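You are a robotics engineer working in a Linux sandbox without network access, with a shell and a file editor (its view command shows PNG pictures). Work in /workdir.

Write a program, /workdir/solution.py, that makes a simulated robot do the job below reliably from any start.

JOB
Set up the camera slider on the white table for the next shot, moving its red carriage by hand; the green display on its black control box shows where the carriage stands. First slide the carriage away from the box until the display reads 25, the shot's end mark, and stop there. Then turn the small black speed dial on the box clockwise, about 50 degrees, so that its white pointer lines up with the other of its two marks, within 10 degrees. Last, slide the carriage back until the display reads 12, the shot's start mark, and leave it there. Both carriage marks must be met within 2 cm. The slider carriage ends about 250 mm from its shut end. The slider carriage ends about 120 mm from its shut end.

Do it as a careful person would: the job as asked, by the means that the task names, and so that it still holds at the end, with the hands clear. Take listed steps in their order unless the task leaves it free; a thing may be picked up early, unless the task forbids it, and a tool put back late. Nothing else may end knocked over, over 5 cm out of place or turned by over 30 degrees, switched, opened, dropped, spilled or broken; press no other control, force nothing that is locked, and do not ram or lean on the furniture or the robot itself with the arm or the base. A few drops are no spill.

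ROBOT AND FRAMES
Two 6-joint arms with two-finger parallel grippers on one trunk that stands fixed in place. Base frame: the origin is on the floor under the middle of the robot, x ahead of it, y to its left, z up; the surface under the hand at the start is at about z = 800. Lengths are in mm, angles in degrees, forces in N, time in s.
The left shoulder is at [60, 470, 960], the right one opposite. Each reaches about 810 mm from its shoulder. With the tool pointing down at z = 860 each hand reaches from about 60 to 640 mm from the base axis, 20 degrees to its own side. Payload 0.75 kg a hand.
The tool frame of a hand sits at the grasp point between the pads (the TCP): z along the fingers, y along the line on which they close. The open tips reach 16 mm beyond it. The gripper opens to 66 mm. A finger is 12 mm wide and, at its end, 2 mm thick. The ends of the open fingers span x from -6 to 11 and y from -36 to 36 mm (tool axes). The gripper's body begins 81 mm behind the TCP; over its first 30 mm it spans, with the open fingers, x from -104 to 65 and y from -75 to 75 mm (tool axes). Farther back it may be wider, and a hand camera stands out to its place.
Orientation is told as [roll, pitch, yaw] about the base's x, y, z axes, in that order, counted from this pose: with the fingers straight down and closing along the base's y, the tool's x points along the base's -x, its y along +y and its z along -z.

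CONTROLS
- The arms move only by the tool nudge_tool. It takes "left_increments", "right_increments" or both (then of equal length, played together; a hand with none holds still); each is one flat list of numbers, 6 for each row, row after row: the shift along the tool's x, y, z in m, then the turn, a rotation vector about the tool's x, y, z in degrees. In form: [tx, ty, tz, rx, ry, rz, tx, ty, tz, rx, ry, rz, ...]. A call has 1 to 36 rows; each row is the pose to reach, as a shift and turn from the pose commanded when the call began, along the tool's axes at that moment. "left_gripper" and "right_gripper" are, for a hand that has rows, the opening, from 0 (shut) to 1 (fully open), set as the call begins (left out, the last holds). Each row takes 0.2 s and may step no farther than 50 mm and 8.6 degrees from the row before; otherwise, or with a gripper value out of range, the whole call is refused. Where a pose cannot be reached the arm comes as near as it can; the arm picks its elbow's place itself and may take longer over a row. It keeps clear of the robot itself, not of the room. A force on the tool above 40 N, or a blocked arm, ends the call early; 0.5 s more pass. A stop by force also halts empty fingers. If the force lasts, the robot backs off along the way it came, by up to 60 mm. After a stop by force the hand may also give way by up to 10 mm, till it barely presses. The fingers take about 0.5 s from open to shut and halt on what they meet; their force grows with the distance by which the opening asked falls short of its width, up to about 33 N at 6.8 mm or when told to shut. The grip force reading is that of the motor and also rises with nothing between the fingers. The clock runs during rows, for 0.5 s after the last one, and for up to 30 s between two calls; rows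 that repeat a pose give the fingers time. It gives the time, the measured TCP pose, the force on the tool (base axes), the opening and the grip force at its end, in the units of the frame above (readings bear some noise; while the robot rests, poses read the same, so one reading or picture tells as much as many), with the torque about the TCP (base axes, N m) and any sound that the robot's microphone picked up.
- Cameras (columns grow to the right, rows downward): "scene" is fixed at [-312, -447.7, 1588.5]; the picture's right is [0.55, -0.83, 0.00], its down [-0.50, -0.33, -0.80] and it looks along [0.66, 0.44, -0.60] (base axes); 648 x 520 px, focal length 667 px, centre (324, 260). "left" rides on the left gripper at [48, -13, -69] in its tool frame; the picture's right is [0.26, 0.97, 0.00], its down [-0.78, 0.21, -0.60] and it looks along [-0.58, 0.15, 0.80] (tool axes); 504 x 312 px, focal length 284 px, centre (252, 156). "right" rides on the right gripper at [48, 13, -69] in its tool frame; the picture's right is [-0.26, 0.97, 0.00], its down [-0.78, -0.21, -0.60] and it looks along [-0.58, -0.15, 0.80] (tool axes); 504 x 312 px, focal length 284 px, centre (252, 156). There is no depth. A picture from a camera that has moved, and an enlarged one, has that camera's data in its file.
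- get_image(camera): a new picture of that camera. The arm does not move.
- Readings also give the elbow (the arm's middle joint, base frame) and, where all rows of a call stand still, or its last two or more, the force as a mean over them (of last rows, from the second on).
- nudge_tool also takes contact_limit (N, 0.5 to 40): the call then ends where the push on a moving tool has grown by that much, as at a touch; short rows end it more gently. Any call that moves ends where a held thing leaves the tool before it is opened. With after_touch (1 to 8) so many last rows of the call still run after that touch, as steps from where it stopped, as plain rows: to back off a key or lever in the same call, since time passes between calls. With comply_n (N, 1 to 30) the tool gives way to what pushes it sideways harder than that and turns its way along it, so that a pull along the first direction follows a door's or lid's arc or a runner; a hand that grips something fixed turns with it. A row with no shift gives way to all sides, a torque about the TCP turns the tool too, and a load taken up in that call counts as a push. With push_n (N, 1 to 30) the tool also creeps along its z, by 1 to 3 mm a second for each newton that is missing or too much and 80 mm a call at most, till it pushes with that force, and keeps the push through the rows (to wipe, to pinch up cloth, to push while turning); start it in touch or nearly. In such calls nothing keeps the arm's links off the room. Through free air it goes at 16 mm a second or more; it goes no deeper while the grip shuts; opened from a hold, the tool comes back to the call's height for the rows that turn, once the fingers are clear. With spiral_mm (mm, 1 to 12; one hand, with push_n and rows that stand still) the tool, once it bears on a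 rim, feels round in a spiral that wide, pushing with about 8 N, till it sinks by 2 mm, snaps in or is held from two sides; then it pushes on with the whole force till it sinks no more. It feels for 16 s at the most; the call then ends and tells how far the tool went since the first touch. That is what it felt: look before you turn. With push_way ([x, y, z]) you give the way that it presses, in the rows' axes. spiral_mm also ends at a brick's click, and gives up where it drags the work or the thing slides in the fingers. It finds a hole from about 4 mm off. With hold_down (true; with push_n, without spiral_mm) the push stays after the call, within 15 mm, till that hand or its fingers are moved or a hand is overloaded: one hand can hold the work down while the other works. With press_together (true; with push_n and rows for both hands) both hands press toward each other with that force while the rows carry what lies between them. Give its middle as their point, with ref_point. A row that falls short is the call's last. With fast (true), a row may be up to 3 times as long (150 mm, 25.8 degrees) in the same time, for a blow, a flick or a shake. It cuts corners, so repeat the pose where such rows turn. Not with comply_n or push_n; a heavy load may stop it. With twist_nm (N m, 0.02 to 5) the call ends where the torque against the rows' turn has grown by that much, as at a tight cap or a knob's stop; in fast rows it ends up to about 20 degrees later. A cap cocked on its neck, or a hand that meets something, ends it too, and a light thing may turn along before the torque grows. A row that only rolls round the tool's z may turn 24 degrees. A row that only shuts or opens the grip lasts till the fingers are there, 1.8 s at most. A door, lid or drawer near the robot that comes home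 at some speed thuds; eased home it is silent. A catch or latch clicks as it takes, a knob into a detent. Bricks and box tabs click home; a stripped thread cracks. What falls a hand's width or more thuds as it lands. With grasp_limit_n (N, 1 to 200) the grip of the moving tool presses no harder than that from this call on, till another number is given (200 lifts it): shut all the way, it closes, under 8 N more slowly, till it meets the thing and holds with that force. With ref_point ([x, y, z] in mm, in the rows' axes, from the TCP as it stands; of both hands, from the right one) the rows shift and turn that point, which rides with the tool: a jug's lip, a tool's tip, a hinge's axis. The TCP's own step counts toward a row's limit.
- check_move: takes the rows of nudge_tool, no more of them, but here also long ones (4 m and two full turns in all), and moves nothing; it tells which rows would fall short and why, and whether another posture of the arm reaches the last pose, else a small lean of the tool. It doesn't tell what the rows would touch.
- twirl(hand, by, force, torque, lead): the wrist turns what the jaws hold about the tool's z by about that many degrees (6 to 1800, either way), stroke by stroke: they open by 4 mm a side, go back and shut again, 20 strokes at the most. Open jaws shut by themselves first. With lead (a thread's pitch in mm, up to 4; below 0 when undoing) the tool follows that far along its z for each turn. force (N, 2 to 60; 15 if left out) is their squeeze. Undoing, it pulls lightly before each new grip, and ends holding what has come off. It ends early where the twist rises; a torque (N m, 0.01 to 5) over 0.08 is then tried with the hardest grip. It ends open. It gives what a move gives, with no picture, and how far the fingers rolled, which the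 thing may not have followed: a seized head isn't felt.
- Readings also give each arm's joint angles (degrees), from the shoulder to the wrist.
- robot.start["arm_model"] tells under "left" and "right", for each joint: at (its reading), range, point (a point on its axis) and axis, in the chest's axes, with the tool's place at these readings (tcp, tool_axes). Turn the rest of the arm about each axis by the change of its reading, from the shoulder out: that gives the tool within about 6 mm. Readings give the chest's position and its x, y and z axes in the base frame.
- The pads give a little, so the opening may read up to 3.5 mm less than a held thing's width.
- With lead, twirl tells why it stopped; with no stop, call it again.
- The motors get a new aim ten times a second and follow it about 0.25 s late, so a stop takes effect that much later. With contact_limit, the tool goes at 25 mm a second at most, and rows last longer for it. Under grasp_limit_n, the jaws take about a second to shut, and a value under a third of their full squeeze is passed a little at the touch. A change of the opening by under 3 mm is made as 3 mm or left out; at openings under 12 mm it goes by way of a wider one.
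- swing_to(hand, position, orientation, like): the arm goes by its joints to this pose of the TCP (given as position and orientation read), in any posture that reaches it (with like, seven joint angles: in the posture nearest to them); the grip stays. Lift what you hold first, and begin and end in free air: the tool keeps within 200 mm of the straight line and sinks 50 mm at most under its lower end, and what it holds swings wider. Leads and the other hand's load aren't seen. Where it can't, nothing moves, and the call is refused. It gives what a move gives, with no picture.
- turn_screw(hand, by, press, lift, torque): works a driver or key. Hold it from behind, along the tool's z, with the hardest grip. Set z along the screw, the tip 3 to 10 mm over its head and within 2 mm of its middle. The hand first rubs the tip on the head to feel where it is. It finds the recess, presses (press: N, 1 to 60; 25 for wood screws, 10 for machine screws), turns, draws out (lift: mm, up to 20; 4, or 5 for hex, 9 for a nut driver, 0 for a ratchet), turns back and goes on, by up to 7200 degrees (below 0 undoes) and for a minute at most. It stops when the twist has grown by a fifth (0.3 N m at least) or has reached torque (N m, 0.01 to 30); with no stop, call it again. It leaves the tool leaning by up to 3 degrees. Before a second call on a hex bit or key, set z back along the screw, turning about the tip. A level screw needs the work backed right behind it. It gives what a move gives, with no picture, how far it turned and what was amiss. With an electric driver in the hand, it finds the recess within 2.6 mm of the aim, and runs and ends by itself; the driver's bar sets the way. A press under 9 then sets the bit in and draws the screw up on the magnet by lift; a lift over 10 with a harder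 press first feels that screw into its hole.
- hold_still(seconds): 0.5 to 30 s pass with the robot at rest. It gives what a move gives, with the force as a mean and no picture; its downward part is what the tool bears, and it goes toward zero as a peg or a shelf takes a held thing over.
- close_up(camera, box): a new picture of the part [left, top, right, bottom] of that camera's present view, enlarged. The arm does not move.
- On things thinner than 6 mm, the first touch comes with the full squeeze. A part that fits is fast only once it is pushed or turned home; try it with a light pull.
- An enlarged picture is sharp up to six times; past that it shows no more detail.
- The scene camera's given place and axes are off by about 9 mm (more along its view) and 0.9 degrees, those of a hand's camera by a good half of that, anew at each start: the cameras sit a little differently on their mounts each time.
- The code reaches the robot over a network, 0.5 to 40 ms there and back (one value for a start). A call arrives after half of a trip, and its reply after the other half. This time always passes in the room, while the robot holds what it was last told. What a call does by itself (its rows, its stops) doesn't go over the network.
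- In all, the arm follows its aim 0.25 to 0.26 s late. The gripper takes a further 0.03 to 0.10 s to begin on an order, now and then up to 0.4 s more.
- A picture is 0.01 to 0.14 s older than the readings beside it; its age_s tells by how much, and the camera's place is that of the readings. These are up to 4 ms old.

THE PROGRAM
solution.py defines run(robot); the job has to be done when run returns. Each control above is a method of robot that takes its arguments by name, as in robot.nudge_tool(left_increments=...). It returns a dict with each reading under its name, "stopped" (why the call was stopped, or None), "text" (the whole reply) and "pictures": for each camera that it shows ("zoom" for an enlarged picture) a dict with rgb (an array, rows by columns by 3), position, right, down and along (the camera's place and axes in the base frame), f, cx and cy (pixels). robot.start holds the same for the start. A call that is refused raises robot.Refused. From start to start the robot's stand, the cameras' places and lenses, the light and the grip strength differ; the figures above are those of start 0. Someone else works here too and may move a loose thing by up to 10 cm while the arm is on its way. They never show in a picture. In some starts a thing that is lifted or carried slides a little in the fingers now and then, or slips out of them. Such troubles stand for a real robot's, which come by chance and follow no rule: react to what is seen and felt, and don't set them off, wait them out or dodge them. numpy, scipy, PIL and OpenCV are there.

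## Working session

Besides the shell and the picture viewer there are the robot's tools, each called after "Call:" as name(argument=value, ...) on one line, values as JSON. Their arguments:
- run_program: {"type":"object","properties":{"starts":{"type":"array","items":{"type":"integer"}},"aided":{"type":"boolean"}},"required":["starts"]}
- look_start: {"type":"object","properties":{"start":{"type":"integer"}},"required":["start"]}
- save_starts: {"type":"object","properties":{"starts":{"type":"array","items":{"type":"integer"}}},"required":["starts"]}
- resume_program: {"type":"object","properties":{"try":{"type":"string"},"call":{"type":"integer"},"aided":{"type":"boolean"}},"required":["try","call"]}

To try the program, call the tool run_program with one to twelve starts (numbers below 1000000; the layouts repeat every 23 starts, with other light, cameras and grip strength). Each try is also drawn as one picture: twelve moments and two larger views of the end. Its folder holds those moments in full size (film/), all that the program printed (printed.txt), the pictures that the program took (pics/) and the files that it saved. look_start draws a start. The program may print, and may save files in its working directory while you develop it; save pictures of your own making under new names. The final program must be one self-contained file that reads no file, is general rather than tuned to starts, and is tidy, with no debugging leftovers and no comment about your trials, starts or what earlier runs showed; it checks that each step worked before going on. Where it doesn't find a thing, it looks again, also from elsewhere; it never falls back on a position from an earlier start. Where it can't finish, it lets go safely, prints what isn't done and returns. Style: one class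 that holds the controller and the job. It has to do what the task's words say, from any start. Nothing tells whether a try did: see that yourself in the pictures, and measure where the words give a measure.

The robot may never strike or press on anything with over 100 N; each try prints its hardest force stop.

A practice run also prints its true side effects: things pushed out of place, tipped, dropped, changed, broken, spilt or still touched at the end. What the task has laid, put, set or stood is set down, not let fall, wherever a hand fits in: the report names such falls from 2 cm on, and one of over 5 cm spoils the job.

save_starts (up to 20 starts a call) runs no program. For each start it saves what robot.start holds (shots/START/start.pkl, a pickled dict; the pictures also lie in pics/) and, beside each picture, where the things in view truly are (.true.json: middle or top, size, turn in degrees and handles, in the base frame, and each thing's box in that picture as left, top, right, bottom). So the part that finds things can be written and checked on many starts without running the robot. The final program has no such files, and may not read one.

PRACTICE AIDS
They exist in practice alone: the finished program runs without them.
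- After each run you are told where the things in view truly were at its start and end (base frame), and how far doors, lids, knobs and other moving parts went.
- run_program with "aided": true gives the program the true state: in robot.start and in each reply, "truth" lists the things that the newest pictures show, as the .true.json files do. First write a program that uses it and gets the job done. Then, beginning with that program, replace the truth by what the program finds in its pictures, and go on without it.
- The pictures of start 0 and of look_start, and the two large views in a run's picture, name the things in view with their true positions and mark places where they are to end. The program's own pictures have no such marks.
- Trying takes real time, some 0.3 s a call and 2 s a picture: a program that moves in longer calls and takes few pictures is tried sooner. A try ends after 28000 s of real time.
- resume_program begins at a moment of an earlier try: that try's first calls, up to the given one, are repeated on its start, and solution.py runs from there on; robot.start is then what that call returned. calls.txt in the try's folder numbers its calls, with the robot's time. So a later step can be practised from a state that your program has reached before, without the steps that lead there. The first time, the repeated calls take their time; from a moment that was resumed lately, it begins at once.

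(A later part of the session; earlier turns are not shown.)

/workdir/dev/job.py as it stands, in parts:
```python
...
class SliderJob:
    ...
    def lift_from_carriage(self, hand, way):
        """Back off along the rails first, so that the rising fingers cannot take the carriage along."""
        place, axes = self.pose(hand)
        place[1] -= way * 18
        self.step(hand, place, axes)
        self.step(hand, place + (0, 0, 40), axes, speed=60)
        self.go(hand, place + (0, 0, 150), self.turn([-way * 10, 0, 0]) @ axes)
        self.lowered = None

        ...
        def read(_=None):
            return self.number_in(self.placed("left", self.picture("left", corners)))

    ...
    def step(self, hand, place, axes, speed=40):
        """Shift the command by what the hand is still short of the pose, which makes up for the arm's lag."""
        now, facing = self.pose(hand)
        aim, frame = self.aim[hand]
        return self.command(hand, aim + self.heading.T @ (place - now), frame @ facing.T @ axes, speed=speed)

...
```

View /workdir/runs/012_start15/film.png

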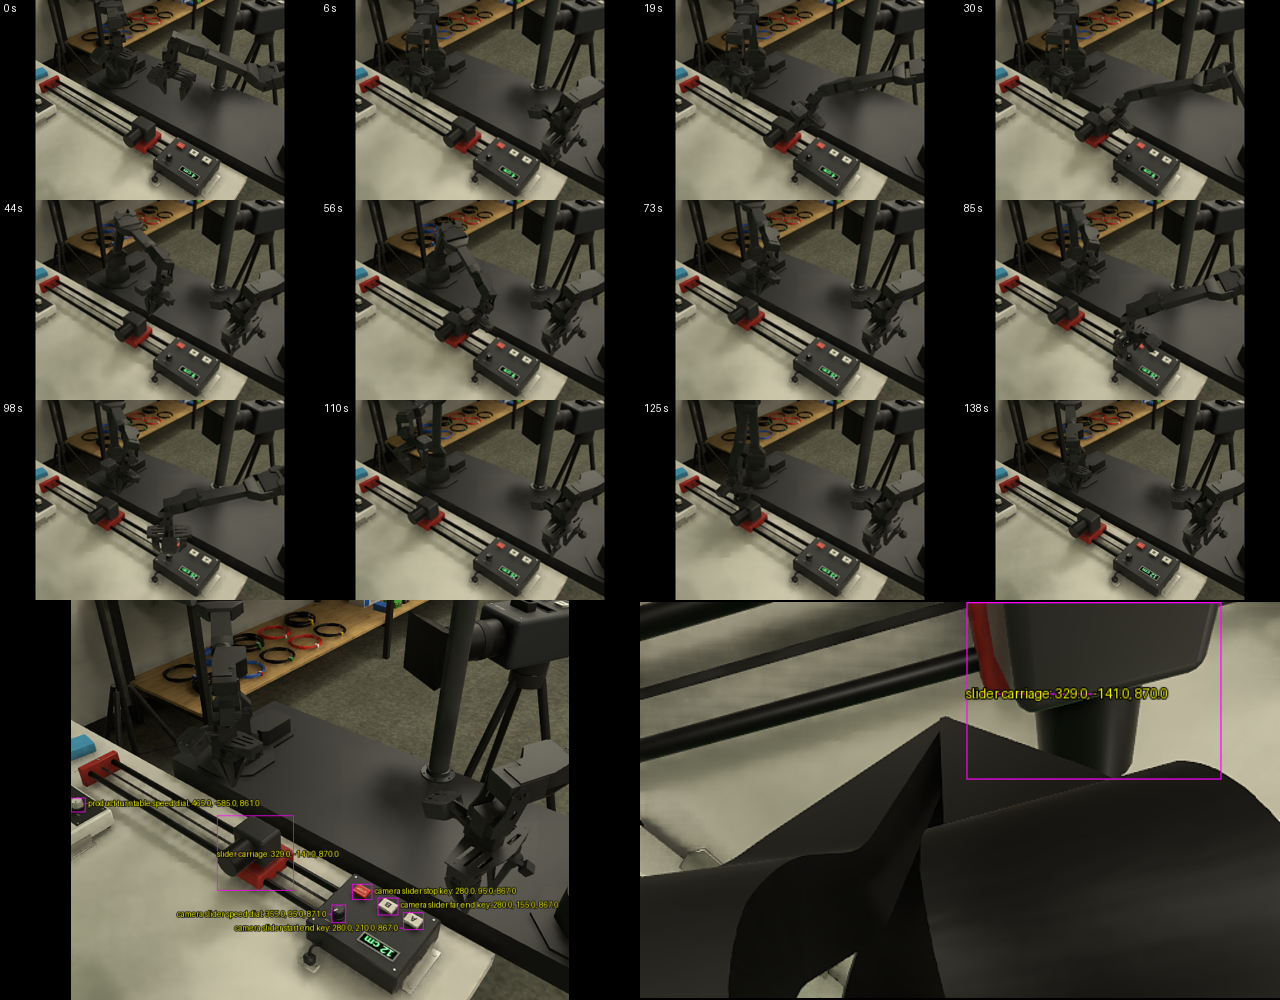

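```bash
cd /workdir; python - <<'E'
s=open('dev/job.py').read()
old='''        place[1] -= way * 18
        self.step(hand, place, axes)
        self.step(hand, place + (0, 0, 40), axes, speed=60)
'''
new='''        place[1] -= way * 20
        for height in (14, 45):
            self.step(hand, place + (0, 0, height), axes)
'''
assert old in s
open('dev/job.py','w').write(s.replace(old,new))
E
cat dev/job.py dev/dbg.py > solution.py; python -c "import ast;ast.parse(open('solution.py').read())"
```

```text
(no output)
```

Call:
run_program(starts=[34,1,3,4,15], aided=true)

```text
start 34: the program ran to its end; ended at 112 s after 101 calls; force stops 0; side effects: none; picture: runs/013_start34/film.png
truly, at the start (base frame, mm): slider carriage middle [329.0, -110.0, 870.0], slid to 40.0 (shut 0.0, open 600.0); camera slider speed dial middle [355.0, 45.0, 871.0], turned to 0.0 degrees (shut 0.0, open 50.0); camera slider stop key middle [280.0, 45.0, 867.0], slid to -0.0 (shut 0.0, open 3.0); camera slider start end key middle [280.0, 160.0, 867.0], slid to -0.0 (shut 0.0, open 3.0); camera slider far end key middle [280.0, 105.0, 867.0], slid to -0.0 (shut 0.0, open 3.0)
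truly, at the end (base frame, mm): slider carriage middle [329.0, -189.0, 870.0], slid to 119.4 (shut 0.0, open 600.0); camera slider speed dial middle [355.0, 45.0, 871.0], turned to 49.6 degrees (shut 0.0, open 50.0); camera slider start end key middle [280.0, 160.0, 867.0], slid to -0.0 (shut 0.0, open 3.0); camera slider far end key middle [280.0, 105.0, 867.0], slid to -0.0 (shut 0.0, open 3.0); camera slider stop key middle [280.0, 45.0, 867.0], slid to -0.0 (shut 0.0, open 3.0)
truly, parts that move: slider carriage slides from 0 (shut) to 600 (open) mm: 40 at the start, 40 to 251 on the way, 119.4 at the end; camera slider speed dial turns from 0 (shut) to 50 (open) degrees: 0 at the start, 0 to 50 on the way, 49.6 at the end; camera slider stop key slides from 0 (shut) to 3 (open) mm: -0 at the start, -0 to -0 on the way, -0 at the end; camera slider start end key slides from 0 (shut) to 3 (open) mm: -0 at the start, -0 to -0 on the way, -0 at the end; camera slider far end key slides from 0 (shut) to 3 (open) mm: -0 at the start, -0 to -0 on the way, -0 at the end
Done: the dial is at its other mark and the display reads 12.
FMAX 27.3

start 1: the program ran to its end; ended at 139 s after 116 calls; force stops 0; side effects: none; picture: runs/013_start1/film.png
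truly, at the start (base frame, mm): slider carriage middle [329.0, -60.0, 870.0], slid to 40.0 (shut 0.0, open 600.0); camera slider speed dial middle [355.0, 95.0, 871.0], turned to 0.0 degrees (shut 0.0, open 50.0); camera slider stop key middle [280.0, 95.0, 867.0], slid to -0.0 (shut 0.0, open 3.0); camera slider far end key middle [280.0, 155.0, 867.0], slid to -0.0 (shut 0.0, open 3.0); camera slider start end key middle [280.0, 210.0, 867.0], slid to -0.0 (shut 0.0, open 3.0)
truly, at the end (base frame, mm): slider carriage middle [329.0, -140.0, 870.0], slid to 119.5 (shut 0.0, open 600.0); camera slider speed dial middle [355.0, 95.0, 871.0], turned to 50.0 degrees (shut 0.0, open 50.0); camera slider start end key middle [280.0, 210.0, 867.0], slid to -0.0 (shut 0.0, open 3.0); camera slider far end key middle [280.0, 155.0, 867.0], slid to -0.0 (shut 0.0, open 3.0); camera slider stop key middle [280.0, 95.0, 867.0], slid to -0.0 (shut 0.0, open 3.0)
truly, parts that move: slider carriage slides from 0 (shut) to 600 (open) mm: 40 at the start, 40 to 252.3 on the way, 119.5 at the end; camera slider speed dial turns from 0 (shut) to 50 (open) degrees: 0 at the start, 0 to 50 on the way, 50 at the end; camera slider stop key slides from 0 (shut) to 3 (open) mm: -0 at the start, -0 to -0 on the way, -0 at the end; camera slider far end key slides from 0 (shut) to 3 (open) mm: -0 at the start, -0 to -0 on the way, -0 at the end; camera slider start end key slides from 0 (shut) to 3 (open) mm: -0 at the start, -0 to -0 on the way, -0 at the end
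Done: the dial is at its other mark and the display reads 12.
FMAX 28.9

start 3: the program ran to its end; ended at 115 s after 100 calls; force stops 0; side effects: none; picture: runs/013_start3/film.png
truly, at the start (base frame, mm): slider carriage middle [329.0, -160.0, 870.0], slid to 40.0 (shut 0.0, open 600.0); camera slider speed dial middle [355.0, -5.0, 871.0], turned to 0.0 degrees (shut 0.0, open 50.0); camera slider stop key middle [280.0, -5.0, 867.0], slid to -0.0 (shut 0.0, open 3.0); camera slider start end key middle [280.0, 110.0, 867.0], slid to -0.0 (shut 0.0, open 3.0)
truly, at the end (base frame, mm): slider carriage middle [329.0, -241.0, 870.0], slid to 121.1 (shut 0.0, open 600.0); camera slider speed dial middle [355.0, -5.0, 871.0], turned to 50.0 degrees (shut 0.0, open 50.0); camera slider start end key middle [280.0, 110.0, 867.0], slid to -0.0 (shut 0.0, open 3.0); camera slider far end key middle [280.0, 55.0, 867.0], slid to -0.0 (shut 0.0, open 3.0); camera slider stop key middle [280.0, -5.0, 867.0], slid to -0.0 (shut 0.0, open 3.0); product turntable speed dial middle [465.0, -685.0, 861.0], turned to 0.0 degrees (shut 0.0, open 100.0)
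truly, parts that move: slider carriage slides from 0 (shut) to 600 (open) mm: 40 at the start, 40 to 247.1 on the way, 121.1 at the end; camera slider speed dial turns from 0 (shut) to 50 (open) degrees: 0 at the start, 0 to 50 on the way, 50 at the end; camera slider stop key slides from 0 (shut) to 3 (open) mm: -0 at the start, -0 to -0 on the way, -0 at the end; camera slider start end key slides from 0 (shut) to 3 (open) mm: -0 at the start, -0 to -0 on the way, -0 at the end; camera slider far end key slides from 0 (shut) to 3 (open) mm: -0 at the start, -0 to -0 on the way, -0 at the end; product turntable speed dial turns from 0 (shut) to 100 (open) degrees: 0 at the start, 0 to 0 on the way, 0 at the end
Done: the dial is at its other mark and the display reads 12.
FMAX 28.4

start 4: the program ran to its end; ended at 148 s after 126 calls; force stops 0; side effects: none; picture: runs/013_start4/film.png
truly, at the start (base frame, mm): slider carriage middle [329.0, -60.0, 870.0], slid to 40.0 (shut 0.0, open 600.0); camera slider speed dial middle [355.0, 95.0, 871.0], turned to 0.0 degrees (shut 0.0, open 50.0); camera slider stop key middle [280.0, 95.0, 867.0], slid to -0.0 (shut 0.0, open 3.0); camera slider far end key middle [280.0, 155.0, 867.0], slid to -0.0 (shut 0.0, open 3.0); camera slider start end key middle [280.0, 210.0, 867.0], slid to -0.0 (shut 0.0, open 3.0)
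truly, at the end (base frame, mm): slider carriage middle [329.0, -143.0, 870.0], slid to 123.1 (shut 0.0, open 600.0); camera slider speed dial middle [355.0, 95.0, 871.0], turned to 50.0 degrees (shut 0.0, open 50.0); camera slider start end key middle [280.0, 210.0, 867.0], slid to -0.0 (shut 0.0, open 3.0); camera slider far end key middle [280.0, 155.0, 867.0], slid to -0.0 (shut 0.0, open 3.0); camera slider stop key middle [280.0, 95.0, 867.0], slid to -0.0 (shut 0.0, open 3.0)
truly, parts that move: slider carriage slides from 0 (shut) to 600 (open) mm: 40 at the start, 40 to 251.1 on the way, 123.1 at the end; camera slider speed dial turns from 0 (shut) to 50 (open) degrees: 0 at the start, 0 to 50 on the way, 50 at the end; camera slider stop key slides from 0 (shut) to 3 (open) mm: -0 at the start, -0 to -0 on the way, -0 at the end; camera slider far end key slides from 0 (shut) to 3 (open) mm: -0 at the start, -0 to -0 on the way, -0 at the end; camera slider start end key slides from 0 (shut) to 3 (open) mm: -0 at the start, -0 to -0 on the way, -0 at the end
Done: the dial is at its other mark and the display reads 12.
FMAX 28.2

start 15: the program ran to its end; ended at 140 s after 117 calls; force stops 0; side effects: none; picture: runs/013_start15/film.png
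truly, at the start (base frame, mm): slider carriage middle [329.0, -60.0, 870.0], slid to 40.0 (shut 0.0, open 600.0); camera slider speed dial middle [355.0, 95.0, 871.0], turned to 0.0 degrees (shut 0.0, open 50.0); camera slider stop key middle [280.0, 95.0, 867.0], slid to -0.0 (shut 0.0, open 3.0); camera slider far end key middle [280.0, 155.0, 867.0], slid to -0.0 (shut 0.0, open 3.0); camera slider start end key middle [280.0, 210.0, 867.0], slid to -0.0 (shut 0.0, open 3.0)
truly, at the end (base frame, mm): slider carriage middle [329.0, -142.0, 870.0], slid to 121.8 (shut 0.0, open 600.0); camera slider speed dial middle [355.0, 95.0, 871.0], turned to 50.0 degrees (shut 0.0, open 50.0); camera slider start end key middle [280.0, 210.0, 867.0], slid to -0.0 (shut 0.0, open 3.0); camera slider far end key middle [280.0, 155.0, 867.0], slid to -0.0 (shut 0.0, open 3.0); camera slider stop key middle [280.0, 95.0, 867.0], slid to -0.0 (shut 0.0, open 3.0); product turntable speed dial middle [465.0, -585.0, 861.0], turned to 0.0 degrees (shut 0.0, open 100.0)
truly, parts that move: slider carriage slides from 0 (shut) to 600 (open) mm: 40 at the start, 40 to 253.1 on the way, 121.8 at the end; camera slider speed dial turns from 0 (shut) to 50 (open) degrees: 0 at the start, 0 to 50 on the way, 50 at the end; camera slider stop key slides from 0 (shut) to 3 (open) mm: -0 at the start, -0 to -0 on the way, -0 at the end; camera slider far end key slides from 0 (shut) to 3 (open) mm: -0 at the start, -0 to -0 on the way, -0 at the end; camera slider start end key slides from 0 (shut) to 3 (open) mm: -0 at the start, -0 to -0 on the way, -0 at the end; product turntable speed dial turns from 0 (shut) to 100 (open) degrees: 0 at the start, 0 to 0 on the way, 0 at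 the end
Done: the dial is at its other mark and the display reads 12.
FMAX 26.7
```

```bash
cd /workdir; for s in 34 1 3 4 15; do echo == $s; grep -v EXTRA runs/013_start$s/dbg.txt | grep -B1 -A0 "step<lift_from"  | cut -c1-150; done; echo; grep -v EXTRA runs/013_start4/dbg.txt | cut -c1-170 | sed -n 1,75p
```

```text
== 34
  t43.5 r [ -45.3 -308.1  -12.4] [-14.9 -22.1   0.1] lag[-2.7 -5.8 -2.4] F16 Mz-0.22 el125 w0.0 g16.8 [249.7, 0.0] step<advance<push_with_right<slide_
  t45.0 r [ -48.2 -296.9   -0.4] [-15.5 -21.6  -0.3] lag[-0.1  3.1 -0.4] F13 Mz0.2 el122 w0.0 g17.6 [251.0, 0.0] step<lift_from_carriage<push_with_rig
  t46.7 r [ -46.  -289.2   25.4] [-16.6 -21.2   0.6] lag[0.6 4.2 6.7] F8 Mz-0.04 el118 w0.0 g17.4 [251.0, 0.0] step<lift_from_carriage<push_with_right
--
  t107.7 r [ -46.6 -284.2  -11.8] [15.  -8.2 -0.1] lag[-2.7  5.7 -1.5] F15 Mz-0.06 el131 w0.0 g16.2 [119.5, 49.6] step<advance<push_with_right<slide_t
  t109.2 r [ -48.1 -297.1   -2.7] [15.  -7.   0.4] lag[-1.1 -1.3  3.5] F14 Mz-0.01 el132 w0.0 g16.9 [119.4, 49.6] step<lift_from_carriage<push_with_ri
  t111.0 r [ -51.1 -307.2   29.5] [14.4 -7.3  0.3] lag[3.3 1.9 7.1] F11 Mz-0.09 el130 w0.0 g16.6 [119.4, 49.6] step<lift_from_carriage<push_with_right
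== 1
  t30.2 l [ -46.2 -146.2  -12.7] [-14.8 -22.1   0. ] lag[-1.  -5.  -3.1] F18 Mz0.12 el76 w0.0 g25.6 [84.7, 0.0] step<advance<push_with_left<slide_to 
  t31.7 l [ -49.6 -130.3  -17.9] [-13.8 -21.7  -0.6] lag[ 2.3 -0.8 16. ] F24 Mz0.16 el80 w0.0 g25.8 [85.4, 0.0] step<lift_from_carriage<push_with_left
  t33.9 l [ -46.2 -123.5   28.2] [-14.  -21.9  -0.5] lag[ 2.3 -3.5 20.2] F9 Mz-0.12 el79 w0.0 g25.7 [85.4, 0.0] step<lift_from_carriage<push_with_left
--
  t69.5 r [ -47.3 -310.9  -13.8] [-15.3 -21.8   0.1] lag[ 5.2 -5.7  6.4] F20 Mz-0.19 el118 w0.0 g26.3 [251.3, 0.0] step<advance<push_with_right<slide_
  t71.0 r [ -43.1 -300.5    2.1] [-15.7 -22.2  -0.5] lag[0.9 3.9 4.5] F9 Mz0.2 el114 w0.0 g25.6 [252.3, 0.0] step<lift_from_carriage<push_with_right< 
  t72.6 r [ -47.2 -291.7   24.9] [-16.3 -21.5   0.4] lag[ 0.8  4.7 10.9] F10 Mz0.19 el110 w0.0 g26.4 [252.3, 0.0] step<lift_from_carriage<push_with_ri
--
  t134.2 r [ -46.4 -285.   -11.7] [15.1 -8.  -0.4] lag[-3.   6.1 -3. ] F17 Mz-0.08 el125 w0.0 g25.9 [119.6, 50.0] step<advance<push_with_right<slide_t
  t135.7 r [ -49.7 -297.1   -4.9] [14.6 -7.2  0.2] lag[ 0.5 -1.7  4.2] F15 Mz0.04 el126 w0.0 g26.2 [119.5, 50.0] step<lift_from_carriage<push_with_rig
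  t137.4 r [ -50.4 -308.8   28.2] [14.5 -7.4 -0.2] lag[4.5 2.2 9.3] F11 Mz0.0 el125 w0.0 g25.6 [119.5, 50.0] step<lift_from_carriage<push_with_right< 
== 3
NUMBER 25 245.9
  t45.2 r [ -45.6 -283.5    0.1] [-15.4 -22.   -0.9] lag[-0.4  3.7  1.5] F9 Mz0.19 el130 w0.0 g24.9 [247.1, 0.0] step<lift_from_carriage<push_with_rig
  t46.9 r [ -45.9 -274.8   26.6] [-16.1 -21.5   0.4] lag[-0.1  5.1  8.4] F11 Mz0.2 el126 w0.0 g24.7 [247.1, 0.0] step<lift_from_carriage<push_with_rig
--
  t110.2 r [ -45.4 -276.8  -12.2] [15.  -8.  -0.2] lag[-1.6  5.2 -0.1] F13 Mz0.13 el137 w0.0 g24.7 [121.3, 50.0] step<advance<push_with_right<slide_to
  t111.7 r [ -46.6 -290.9   -2.8] [14.8 -7.   0.3] lag[-0.4 -0.8  4.5] F14 Mz0.02 el137 w0.0 g24.9 [121.1, 50.0] step<lift_from_carriage<push_with_rig
  t113.5 r [ -49.3 -297.7   29.2] [14.6 -7.5  0.2] lag[3.5 0.  8.1] F11 Mz-0.03 el136 w0.0 g25.3 [121.1, 50.0] step<lift_from_carriage<push_with_right
== 4
  t38.1 l [ -44.4 -153.6  -11. ] [-15.  -22.    0.3] lag[-5.1 -2.6 -6.8] F24 Mz-0.23 el74 w0.0 g18.3 [92.5, 0.0] step<advance<push_with_left<slide_to 
  t39.6 l [ -49.7 -134.5  -20.3] [-13.  -21.1  -0.6] lag[ 0.3 -1.8 16.5] F22 Mz0.12 el79 w0.0 g18.9 [92.6, 0.0] step<lift_from_carriage<push_with_left
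  t41.7 l [ -46.1 -133.1   30.9] [-14.6 -21.6  -0.3] lag[ 2.  -2.4 19.7] F9 Mz-0.11 el77 w0.0 g19.2 [92.6, 0.0] step<lift_from_carriage<push_with_left
--
  t79.5 r [ -44.3 -312.7  -10.9] [-15.1 -22.3   0.2] lag[ 1.1 -9.8 -0.5] F19 Mz-0.01 el117 w0.0 g19.1 [248.6, 0.0] step<advance<push_with_right<slide_
  t81.0 r [ -42.3 -304.4    4.5] [-15.7 -22.3  -0.5] lag[-0.8  1.9 -1.9] F13 Mz0.13 el114 w0.0 g19.1 [251.1, 0.0] step<lift_from_carriage<push_with_ri
  t82.5 r [ -46.1 -295.1   21.7] [-16.4 -21.3   0.5] lag[ 1.   4.2 10.5] F10 Mz0.07 el110 w0.0 g18.7 [251.1, 0.0] step<lift_from_carriage<push_with_ri
--
  t143.5 r [ -46.2 -291.4  -12.9] [14.9 -7.9  0. ] lag[2.7 5.8 0.8] F19 Mz-0.01 el125 w0.0 g18.1 [123.2, 50.0] step<advance<push_with_right<slide_to 
  t145.0 r [ -41.5 -303.    -3.3] [15.1 -7.8 -0.5] lag[-2.1 -2.6  5.2] F17 Mz-0.08 el126 w0.0 g17.3 [123.1, 50.0] step<lift_from_carriage<push_with_ri
  t146.7 r [ -51.6 -315.4   28.2] [14.7 -7.1  0. ] lag[3.4 1.3 9.1] F11 Mz-0.09 el126 w0.0 g17.3 [123.1, 50.0] step<lift_from_carriage<push_with_right
== 15
  t29.5 l [ -46.7 -147.2  -11.2] [-15.2 -22.2   0.1] lag[-0.4 -2.  -7.6] F23 Mz-0.16 el79 w0.0 g19.0 [89.2, 0.0] step<advance<push_with_left<slide_to 
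  t31.0 l [ -48.4 -127.7  -19.6] [-13.4 -21.4  -0.6] lag[ 1.3 -1.5 14.7] F20 Mz0.11 el83 w0.0 g18.8 [89.3, 0.0] step<lift_from_carriage<push_with_left
  t33.1 l [ -48.3 -125.5   30.9] [-14.6 -21.7  -0.4] lag[ 3.  -3.2 17.6] F9 Mz-0.07 el82 w0.0 g19.3 [89.3, 0.0] step<lift_from_carriage<push_with_left
--
  t71.3 r [ -44.5 -312.2  -11.3] [-15.2 -22.2   0.2] lag[-1.2 -6.8 -2.1] F18 Mz-0.31 el117 w0.0 g18.9 [252.8, 0.0] step<advance<push_with_right<slide_
  t72.8 r [ -43.3 -299.9    3.5] [-15.1 -21.7  -0.8] lag[-2.5  0.8 -2.9] F14 Mz0.23 el113 w0.0 g18.6 [253.1, 0.0] step<lift_from_carriage<push_with_ri
  t74.3 r [ -47.2 -294.9   21.5] [-17.2 -21.3   0.8] lag[0.2 3.5 9.3] F9 Mz0.21 el110 w0.0 g18.6 [253.1, 0.0] step<lift_from_carriage<push_with_right<
--
  t135.2 r [ -45.2 -286.1  -11.3] [15.2 -8.  -0.2] lag[-4.9  5.2 -3.8] F15 Mz-0.05 el125 w0.0 g17.1 [121.9, 50.0] step<advance<push_with_right<slide_t
  t136.7 r [ -49.8 -299.4   -6.2] [14.8 -6.9  0.5] lag[-0.1 -1.4  5.2] F16 Mz-0.04 el126 w0.0 g16.4 [121.8, 50.0] step<lift_from_carriage<push_with_ri
  t138.7 r [ -49.1 -308.4   29.6] [14.7 -7.3  0. ] lag[3.8 1.1 9.3] F11 Mz-0.05 el125 w0.0 g16.6 [121.8, 50.0] step<lift_from_carriage<push_with_right

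  t1.6 r [  24.  -301.9  192.2] [ 0.3 -9.7  0.1] lag[ 6.   1.8 -2.2] F20 Mz-0.07 el75 w66.1 g0.1 [40.0, 0.0] visit<calibrate<calibrate 
CAL right [4.  0.9 1.3]
  t3.3 l [-30.7  57.9 182.7] [  6.6 -12.5 -25.6] lag[0.8 2.1 7.3] F18 Mz0.11 el84 w66.1 g0.0 [40.0, 0.0] visit<calibrate<calibrate 
CAL left [ 6.2 -0.6 -3.7]
  t6.3 l [-32.6 228.6 165.7] [ -0.4  -0.5 -99.9] lag[-2.3  1.5  4.3] F14 Mz0.02 el102 w66.1 g0.1 [40.0, 0.0] visit<look<read_display<slide_to 
     fit_box none 3 sight<sight<look<read_display<
SIGHT left True E [-1.2  0.2 -2. ] d [-352.9 -105.8 -859.1] change [25.3  9.   0.9]
NUMBER 4 40.0
  t9.7 l [-32.9 122.6 147.2] [-1.8  0.1 -7.5] lag[ 3.  -3.1 -1.8] F14 Mz-0.05 el96 w66.1 g0.1 [40.0, 0.0] visit<look<push_with_left<slide_to 
  t13.0 l [-50.3   0.3 126.1] [-0.8 15.5 87.5] lag[ 0.3 -0.3 -6.1] F5 Mz-0.09 el93 w66.1 g0.1 [40.0, 0.0] visit<look<push_with_left<slide_to 
     fit_box none 6 sight<sight<look<push_with_lef
SIGHT left True E [-0.6  0.5 -1.8] d [-355.2  -96.  -860.5] change [-2.3  9.8 -1.4]
  t16.4 l [-46.6 -75.7 105.8] [ -4.3 -21.3  -3.5] lag[ 0.5 -3.8 -2.8] F17 Mz0.19 el75 w0.0 g19.2 [40.0, 0.0] lower_beside<push_with_left<slide_to 
  t18.9 l [-46.3 -90.4  38.6] [-15.1 -22.4  -0.5] lag[ 0.9  2.1 -3.3] F7 Mz0.11 el90 w0.0 g19.3 [40.0, 0.0] step<<genexpr><descend<lower_beside<push 
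  t20.4 l [-44.9 -83.8  13.6] [-15.8 -22.2   0.3] lag[-0.3  1.5 -8.9] F6 Mz0.18 el94 w0.0 g18.7 [40.0, 0.0] step<<genexpr><descend<lower_beside<push 
  t21.9 l [-45.1 -83.1 -15.7] [-14.3 -21.9  -0.1] lag[-1.2  0.  -5.2] F11 Mz-0.03 el94 w0.0 g19.0 [40.0, 0.0] step<<genexpr><descend<lower_beside<push 
  t22.8 l [-45.5 -84.5 -15.1] [-14.7 -22.1   0.2] lag[-1.7 -0.  -2.1] F8 Mz0.15 el94 w0.0 g18.9 [40.0, 0.0] step<settle<lower_beside<push_with_left< 
  t23.7 l [-46.7 -84.5 -16.1] [-14.6 -21.8  -0.2] lag[-1.1 -0.1  1.9] F5 Mz-0.07 el94 w0.0 g19.2 [40.0, 0.0] step<settle<lower_beside<push_with_left< 
  t24.6 l [-46.8 -84.1 -16.1] [-14.5 -21.8  -0.2] lag[-0.3 -0.4  6. ] F7 Mz-0.15 el94 w0.0 g18.9 [40.0, 0.0] step<settle<lower_beside<push_with_left< 
  t25.5 l [-47.4 -83.5 -17.7] [-14.6 -21.8  -0.2] lag[ 1.1 -1.5 11.7] F16 Mz0.1 el95 w0.0 g19.1 [40.0, 0.0] step<settle<lower_beside<push_with_left< 
  t26.4 l [-48.1 -82.4 -15.7] [-14.4 -21.6  -0.3] lag[ 3.2 -3.6 15.5] F9 Mz-0.14 el95 w0.0 g19.1 [40.0, 0.0] step<settle<lower_beside<push_with_left< 
  t27.4 l [-46.3 -83.8 -12.9] [-14.7 -21.8  -0.1] lag[ 3.4 -4.3 16.3] F7 Mz0.04 el94 w0.0 g18.4 [40.0, 0.0] step<settle<lower_beside<push_with_left< 
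  t28.3 l [-44.1 -87.5  -8.5] [-15.5 -22.2   0.3] lag[ 1.5 -3.9 12.9] F6 Mz0.03 el94 w0.0 g18.7 [40.0, 0.0] step<advance<lower_beside<push_with_left 
  t29.2 l [-44.7 -92.1  -4.1] [-16.  -22.6   0.5] lag[ 0.3 -2.4  4.9] F9 Mz-0.11 el93 w0.0 g18.9 [40.0, 0.0] step<advance<lower_beside<push_with_left 
  t30.3 l [-45.5 -92.   -4. ] [-15.9 -22.3   0.6] lag[-0.2 -1.  -3.1] F10 Mz-0.06 el93 w0.0 g18.4 [40.0, 0.0] step<settle<advance<lower_beside<push_wi 
  t31.4 l [-45.7 -91.9  -8.9] [-15.2 -22.2  -0. ] lag[-0.5  0.3 -6.1] F11 Mz-0.03 el93 w0.0 g19.0 [40.0, 0.0] step<settle<advance<lower_beside<push_wi 
  t32.3 l [-47.  -92.7 -14.2] [-14.7 -21.5  -0. ] lag[ 0.5 -1.  -3.9] F17 Mz-0.16 el92 w0.0 g18.8 [40.0, 0.0] step<advance<lower_beside<push_with_left 
  t33.2 l [-45.3 -95.  -12.8] [-14.9 -21.8  -0.1] lag[-0.2 -3.3 -3.2] F15 Mz0.1 el92 w0.0 g18.8 [40.0, 0.0] step<advance<lower_beside<push_with_left 
  t34.1 l [ -45.1 -100.9  -11.2] [-15.  -22.3  -0. ] lag[-1.1 -3.2 -3.9] F20 Mz-0.14 el90 w0.0 g18.5 [40.0, 0.0] step<advance<lower_beside<push_with_left 
  t35.5 l [ -44.8 -117.7  -11. ] [-14.7 -22.4   0.1] lag[-2.3 -3.7 -4.9] F22 Mz-0.2 el85 w0.0 g18.7 [56.9, 0.0] step<advance<push_with_left<slide_to 
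  t36.8 l [ -44.8 -136.3  -11.1] [-15.2 -22.1  -0. ] lag[-3.5 -3.1 -5.8] F23 Mz-0.19 el80 w0.0 g19.6 [75.2, 0.0] step<advance<push_with_left<slide_to 
  t38.1 l [ -44.4 -153.6  -11. ] [-15.  -22.    0.3] lag[-5.1 -2.6 -6.8] F24 Mz-0.23 el74 w0.0 g18.3 [92.5, 0.0] step<advance<push_with_left<slide_to 
  t39.6 l [ -49.7 -134.5  -20.3] [-13.  -21.1  -0.6] lag[ 0.3 -1.8 16.5] F22 Mz0.12 el79 w0.0 g18.9 [92.6, 0.0] step<lift_from_carriage<push_with_left<s 
  t41.7 l [ -46.1 -133.1   30.9] [-14.6 -21.6  -0.3] lag[ 2.  -2.4 19.7] F9 Mz-0.11 el77 w0.0 g19.2 [92.6, 0.0] step<lift_from_carriage<push_with_left<s 
  t43.0 l [ -43.5 -133.1  141.8] [ -4.7 -21.7  -3.3] lag[-0.9 -0.5 -2.8] F28 Mz-0.04 el47 w0.0 g19.1 [92.6, 0.0] lift_from_carriage<push_with_left<slide_ 
  t46.3 l [-31.2 227.5 167.7] [ -0.3  -0.8 -99.9] lag[-3.7  2.5  2.3] F14 Mz0.04 el104 w66.1 g0.0 [92.6, 0.0] visit<look<read_display<slide_to 
     fit_box none 7 sight<sight<look<read_display<
SIGHT left True E [-1.1  0.2 -2. ] d [-353.8 -105.6 -859.4] change [ 1.4 -9.7  1.1]
NUMBER 9 92.6
  t49.5 r [ -64.4 -172.3  162.4] [-0.3  0.1 89.7] lag[-0.6  2.3 -2.4] F27 Mz-0.04 el57 w66.1 g0.0 [92.6, 0.0] visit<look<push_with_right<slide_to 
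     fit_box none 10 sight<sight<look<push_with_rig
SIGHT right True E [ 0.5 -3.1 -0. ] d [-357.1  -91.9 -858.9] change [21.1 22.9  1.1]
NUMBER 9 92.6
  t53.0 r [ -47.6 -131.   104.5] [ -4.  -21.8  -3.9] lag[ 1.6  1.4 -1.5] F21 Mz0.09 el70 w0.0 g18.7 [92.6, 0.0] lower_beside<push_with_right<slide_to 
  t55.5 r [ -43.1 -134.1   38.9] [-15.  -22.   -0.4] lag[-1.3  1.1 -2.4] F25 Mz0.09 el67 w0.0 g18.8 [92.6, 0.0] step<<genexpr><descend<lower_beside<push 
  t57.0 r [ -44.9 -132.5   12.7] [-14.5 -22.   -0.3] lag[-2.5 -0.9 -7. ] F8 Mz-0.15 el70 w0.0 g18.8 [92.6, 0.0] step<<genexpr><descend<lower_beside<push 
  t58.5 r [ -45.9 -134.1  -12.7] [-15.2 -22.    0.3] lag[-2.6 -1.3 -6.3] F7 Mz-0.12 el72 w0.0 g18.7 [92.6, 0.0] step<<genexpr><descend<lower_beside<push 
  t59.4 r [ -47.3 -138.1  -18.5] [-15.8 -21.8   0.6] lag[-1.3 -0.7  0.2] F12 Mz-0.1 el73 w0.0 g18.9 [92.6, 0.0] step<advance<lower_beside<push_with_righ 
  t60.3 r [ -47.1 -138.3  -19.3] [-15.6 -21.9   0.1] lag[-0.1 -0.   7.4] F18 Mz-0.05 el73 w0.0 g18.9 [92.6, 0.0] step<settle<advance<lower_beside<push_wi 
  t61.2 r [ -46.7 -139.8  -19.3] [-15.9 -21.7   0.3] lag[ 0.7  2.3 14.7] F10 Mz0.12 el73 w0.0 g18.8 [92.6, 0.0] step<settle<advance<lower_beside<push_wi 
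  t62.1 r [ -46.5 -140.   -16.1] [-15.8 -21.7   0.3] lag[ 1.2  4.7 18.8] F8 Mz0.15 el73 w0.0 g18.9 [92.6, 0.0] step<settle<advance<lower_beside<push_wi 
  t63.0 r [ -46.5 -137.4  -11.1] [-15.  -21.6  -0.1] lag[ 1.7  4.6 17.9] F10 Mz-0.11 el73 w0.0 g19.3 [92.6, 0.0] step<settle<advance<lower_beside<push_wi 
  t64.0 r [ -45.4 -137.7   -9. ] [-14.4 -22.3  -0.2] lag[ 1.1  1.4 14.8] F25 Mz-0.16 el74 w0.0 g19.0 [92.6, 0.0] step<advance<lower_beside<push_with_righ 
  t64.9 r [ -45.9 -143.7  -12.1] [-14.9 -22.   -0. ] lag[ 1.   0.7 15. ] F25 Mz-0.13 el75 w0.0 g18.5 [92.6, 0.0] step<advance<lower_beside<push_with_righ 
  t65.8 r [ -45.9 -148.   -10.7] [-14.8 -21.9  -0. ] lag[ 0.9  1.  13.7] F25 Mz-0.14 el76 w0.0 g19.1 [92.6, 0.0] step<advance<lower_beside<push_with_righ 
  t66.7 r [ -45.9 -151.5  -12.1] [-15.3 -22.1   0.1] lag[ 0.8  1.3 13.8] F24 Mz-0.14 el77 w0.0 g18.6 [92.6, 0.0] step<advance<lower_beside<push_with_righ 
NUMBER 9 92.6
  t68.2 r [ -47.4 -173.1  -12.3] [-14.6 -21.8  -0.2] lag[ 2.1 -2.  14.1] F26 Mz-0.09 el84 w0.0 g18.5 [109.2, 0.0] step<advance<push_with_right<slide_to 
  t69.7 r [ -47.1 -200.2  -10.4] [-14.9 -21.8   0.1] lag[ 3.3 -3.3 12.5] F27 Mz-0.21 el92 w0.0 g18.8 [136.2, 0.0] step<advance<push_with_right<slide_to 
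  t71.2 r [ -47.3 -226.9  -10.3] [-14.7 -21.9  -0.2] lag[ 4.5 -2.9 10.8] F25 Mz-0.21 el99 w0.0 g18.8 [162.8, 0.0] step<advance<push_with_right<slide_to 
NUMBER 16 162.8
  t72.8 r [ -46.6 -250.   -10.2] [-14.5 -22.1  -0.1] lag[ 5.1 -4.9  9. ] F24 Mz-0.23 el104 w0.0 g18.9 [185.5, 0.0] step<advance<push_with_right<slide_to 
  t74.3 r [ -46.4 -275.6  -10.2] [-15.1 -21.9  -0.1] lag[ 5.5 -6.2  7.2] F22 Mz-0.34 el109 w0.0 g18.8 [211.2, 0.0] step<advance<push_with_right<slide_to 
  t75.8 r [ -46.4 -300.7  -10.2] [-14.8 -22.1  -0.2] lag[ 5.9 -7.4  5.4] F21 Mz-0.33 el115 w0.0 g18.6 [236.4, 0.0] step<advance<push_with_right<slide_to 
NUMBER 24 236.4
  t76.7 r [ -46.  -304.3  -10.1] [-14.5 -22.1  -0.3] lag[ 5.9 -7.8  3.6] F21 Mz-0.3 el116 w0.0 g18.9 [240.1, 0.0] step<advance<push_with_right<slide_to 
NUMBER 24 240.1
  t77.6 r [ -44.7 -307.8  -10.2] [-14.7 -22.1  -0. ] lag[ 4.6 -8.3  1.8] F18 Mz-0.3 el116 w0.0 g19.1 [243.6, 0.0] step<advance<push_with_right<slide_to 
NUMBER 24 243.6
  t78.6 r [ -44.2 -311.7  -10.8] [-15.  -22.1   0.5] lag[ 2.8 -8.4  0.6] F19 Mz-0.26 el117 w0.0 g18.8 [247.4, 0.0] step<advance<push_with_right<slide_to 
NUMBER 25 247.4
  t79.5 r [ -44.3 -312.7  -10.9] [-15.1 -22.3   0.2] lag[ 1.1 -9.8 -0.5] F19 Mz-0.01 el117 w0.0 g19.1 [248.6, 0.0] step<advance<push_with_right<slide_to 
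  t81.0 r [ -42.3 -304.4    4.5] [-15.7 -22.3  -0.5] lag[-0.8  1.9 -1.9] F13 Mz0.13 el114 w0.0 g19.1 [251.1, 0.0] step<lift_from_carriage<push_with_right< 
  t82.5 r [ -46.1 -295.1   21.7] [-16.4 -21.3   0.5] lag[ 1.   4.2 10.5] F10 Mz0.07 el110 w0.0 g18.7 [251.1, 0.0] step<lift_from_carriage<push_with_right< 
  t84.0 r [ -44.4 -293.6  127.8] [ -6.  -21.3  -3.1] lag[ 0.1  0.9 11.3] F10 Mz0.1 el104 w0.0 g18.6 [251.1, 0.0] lift_from_carriage<push_with_right<slide 
```

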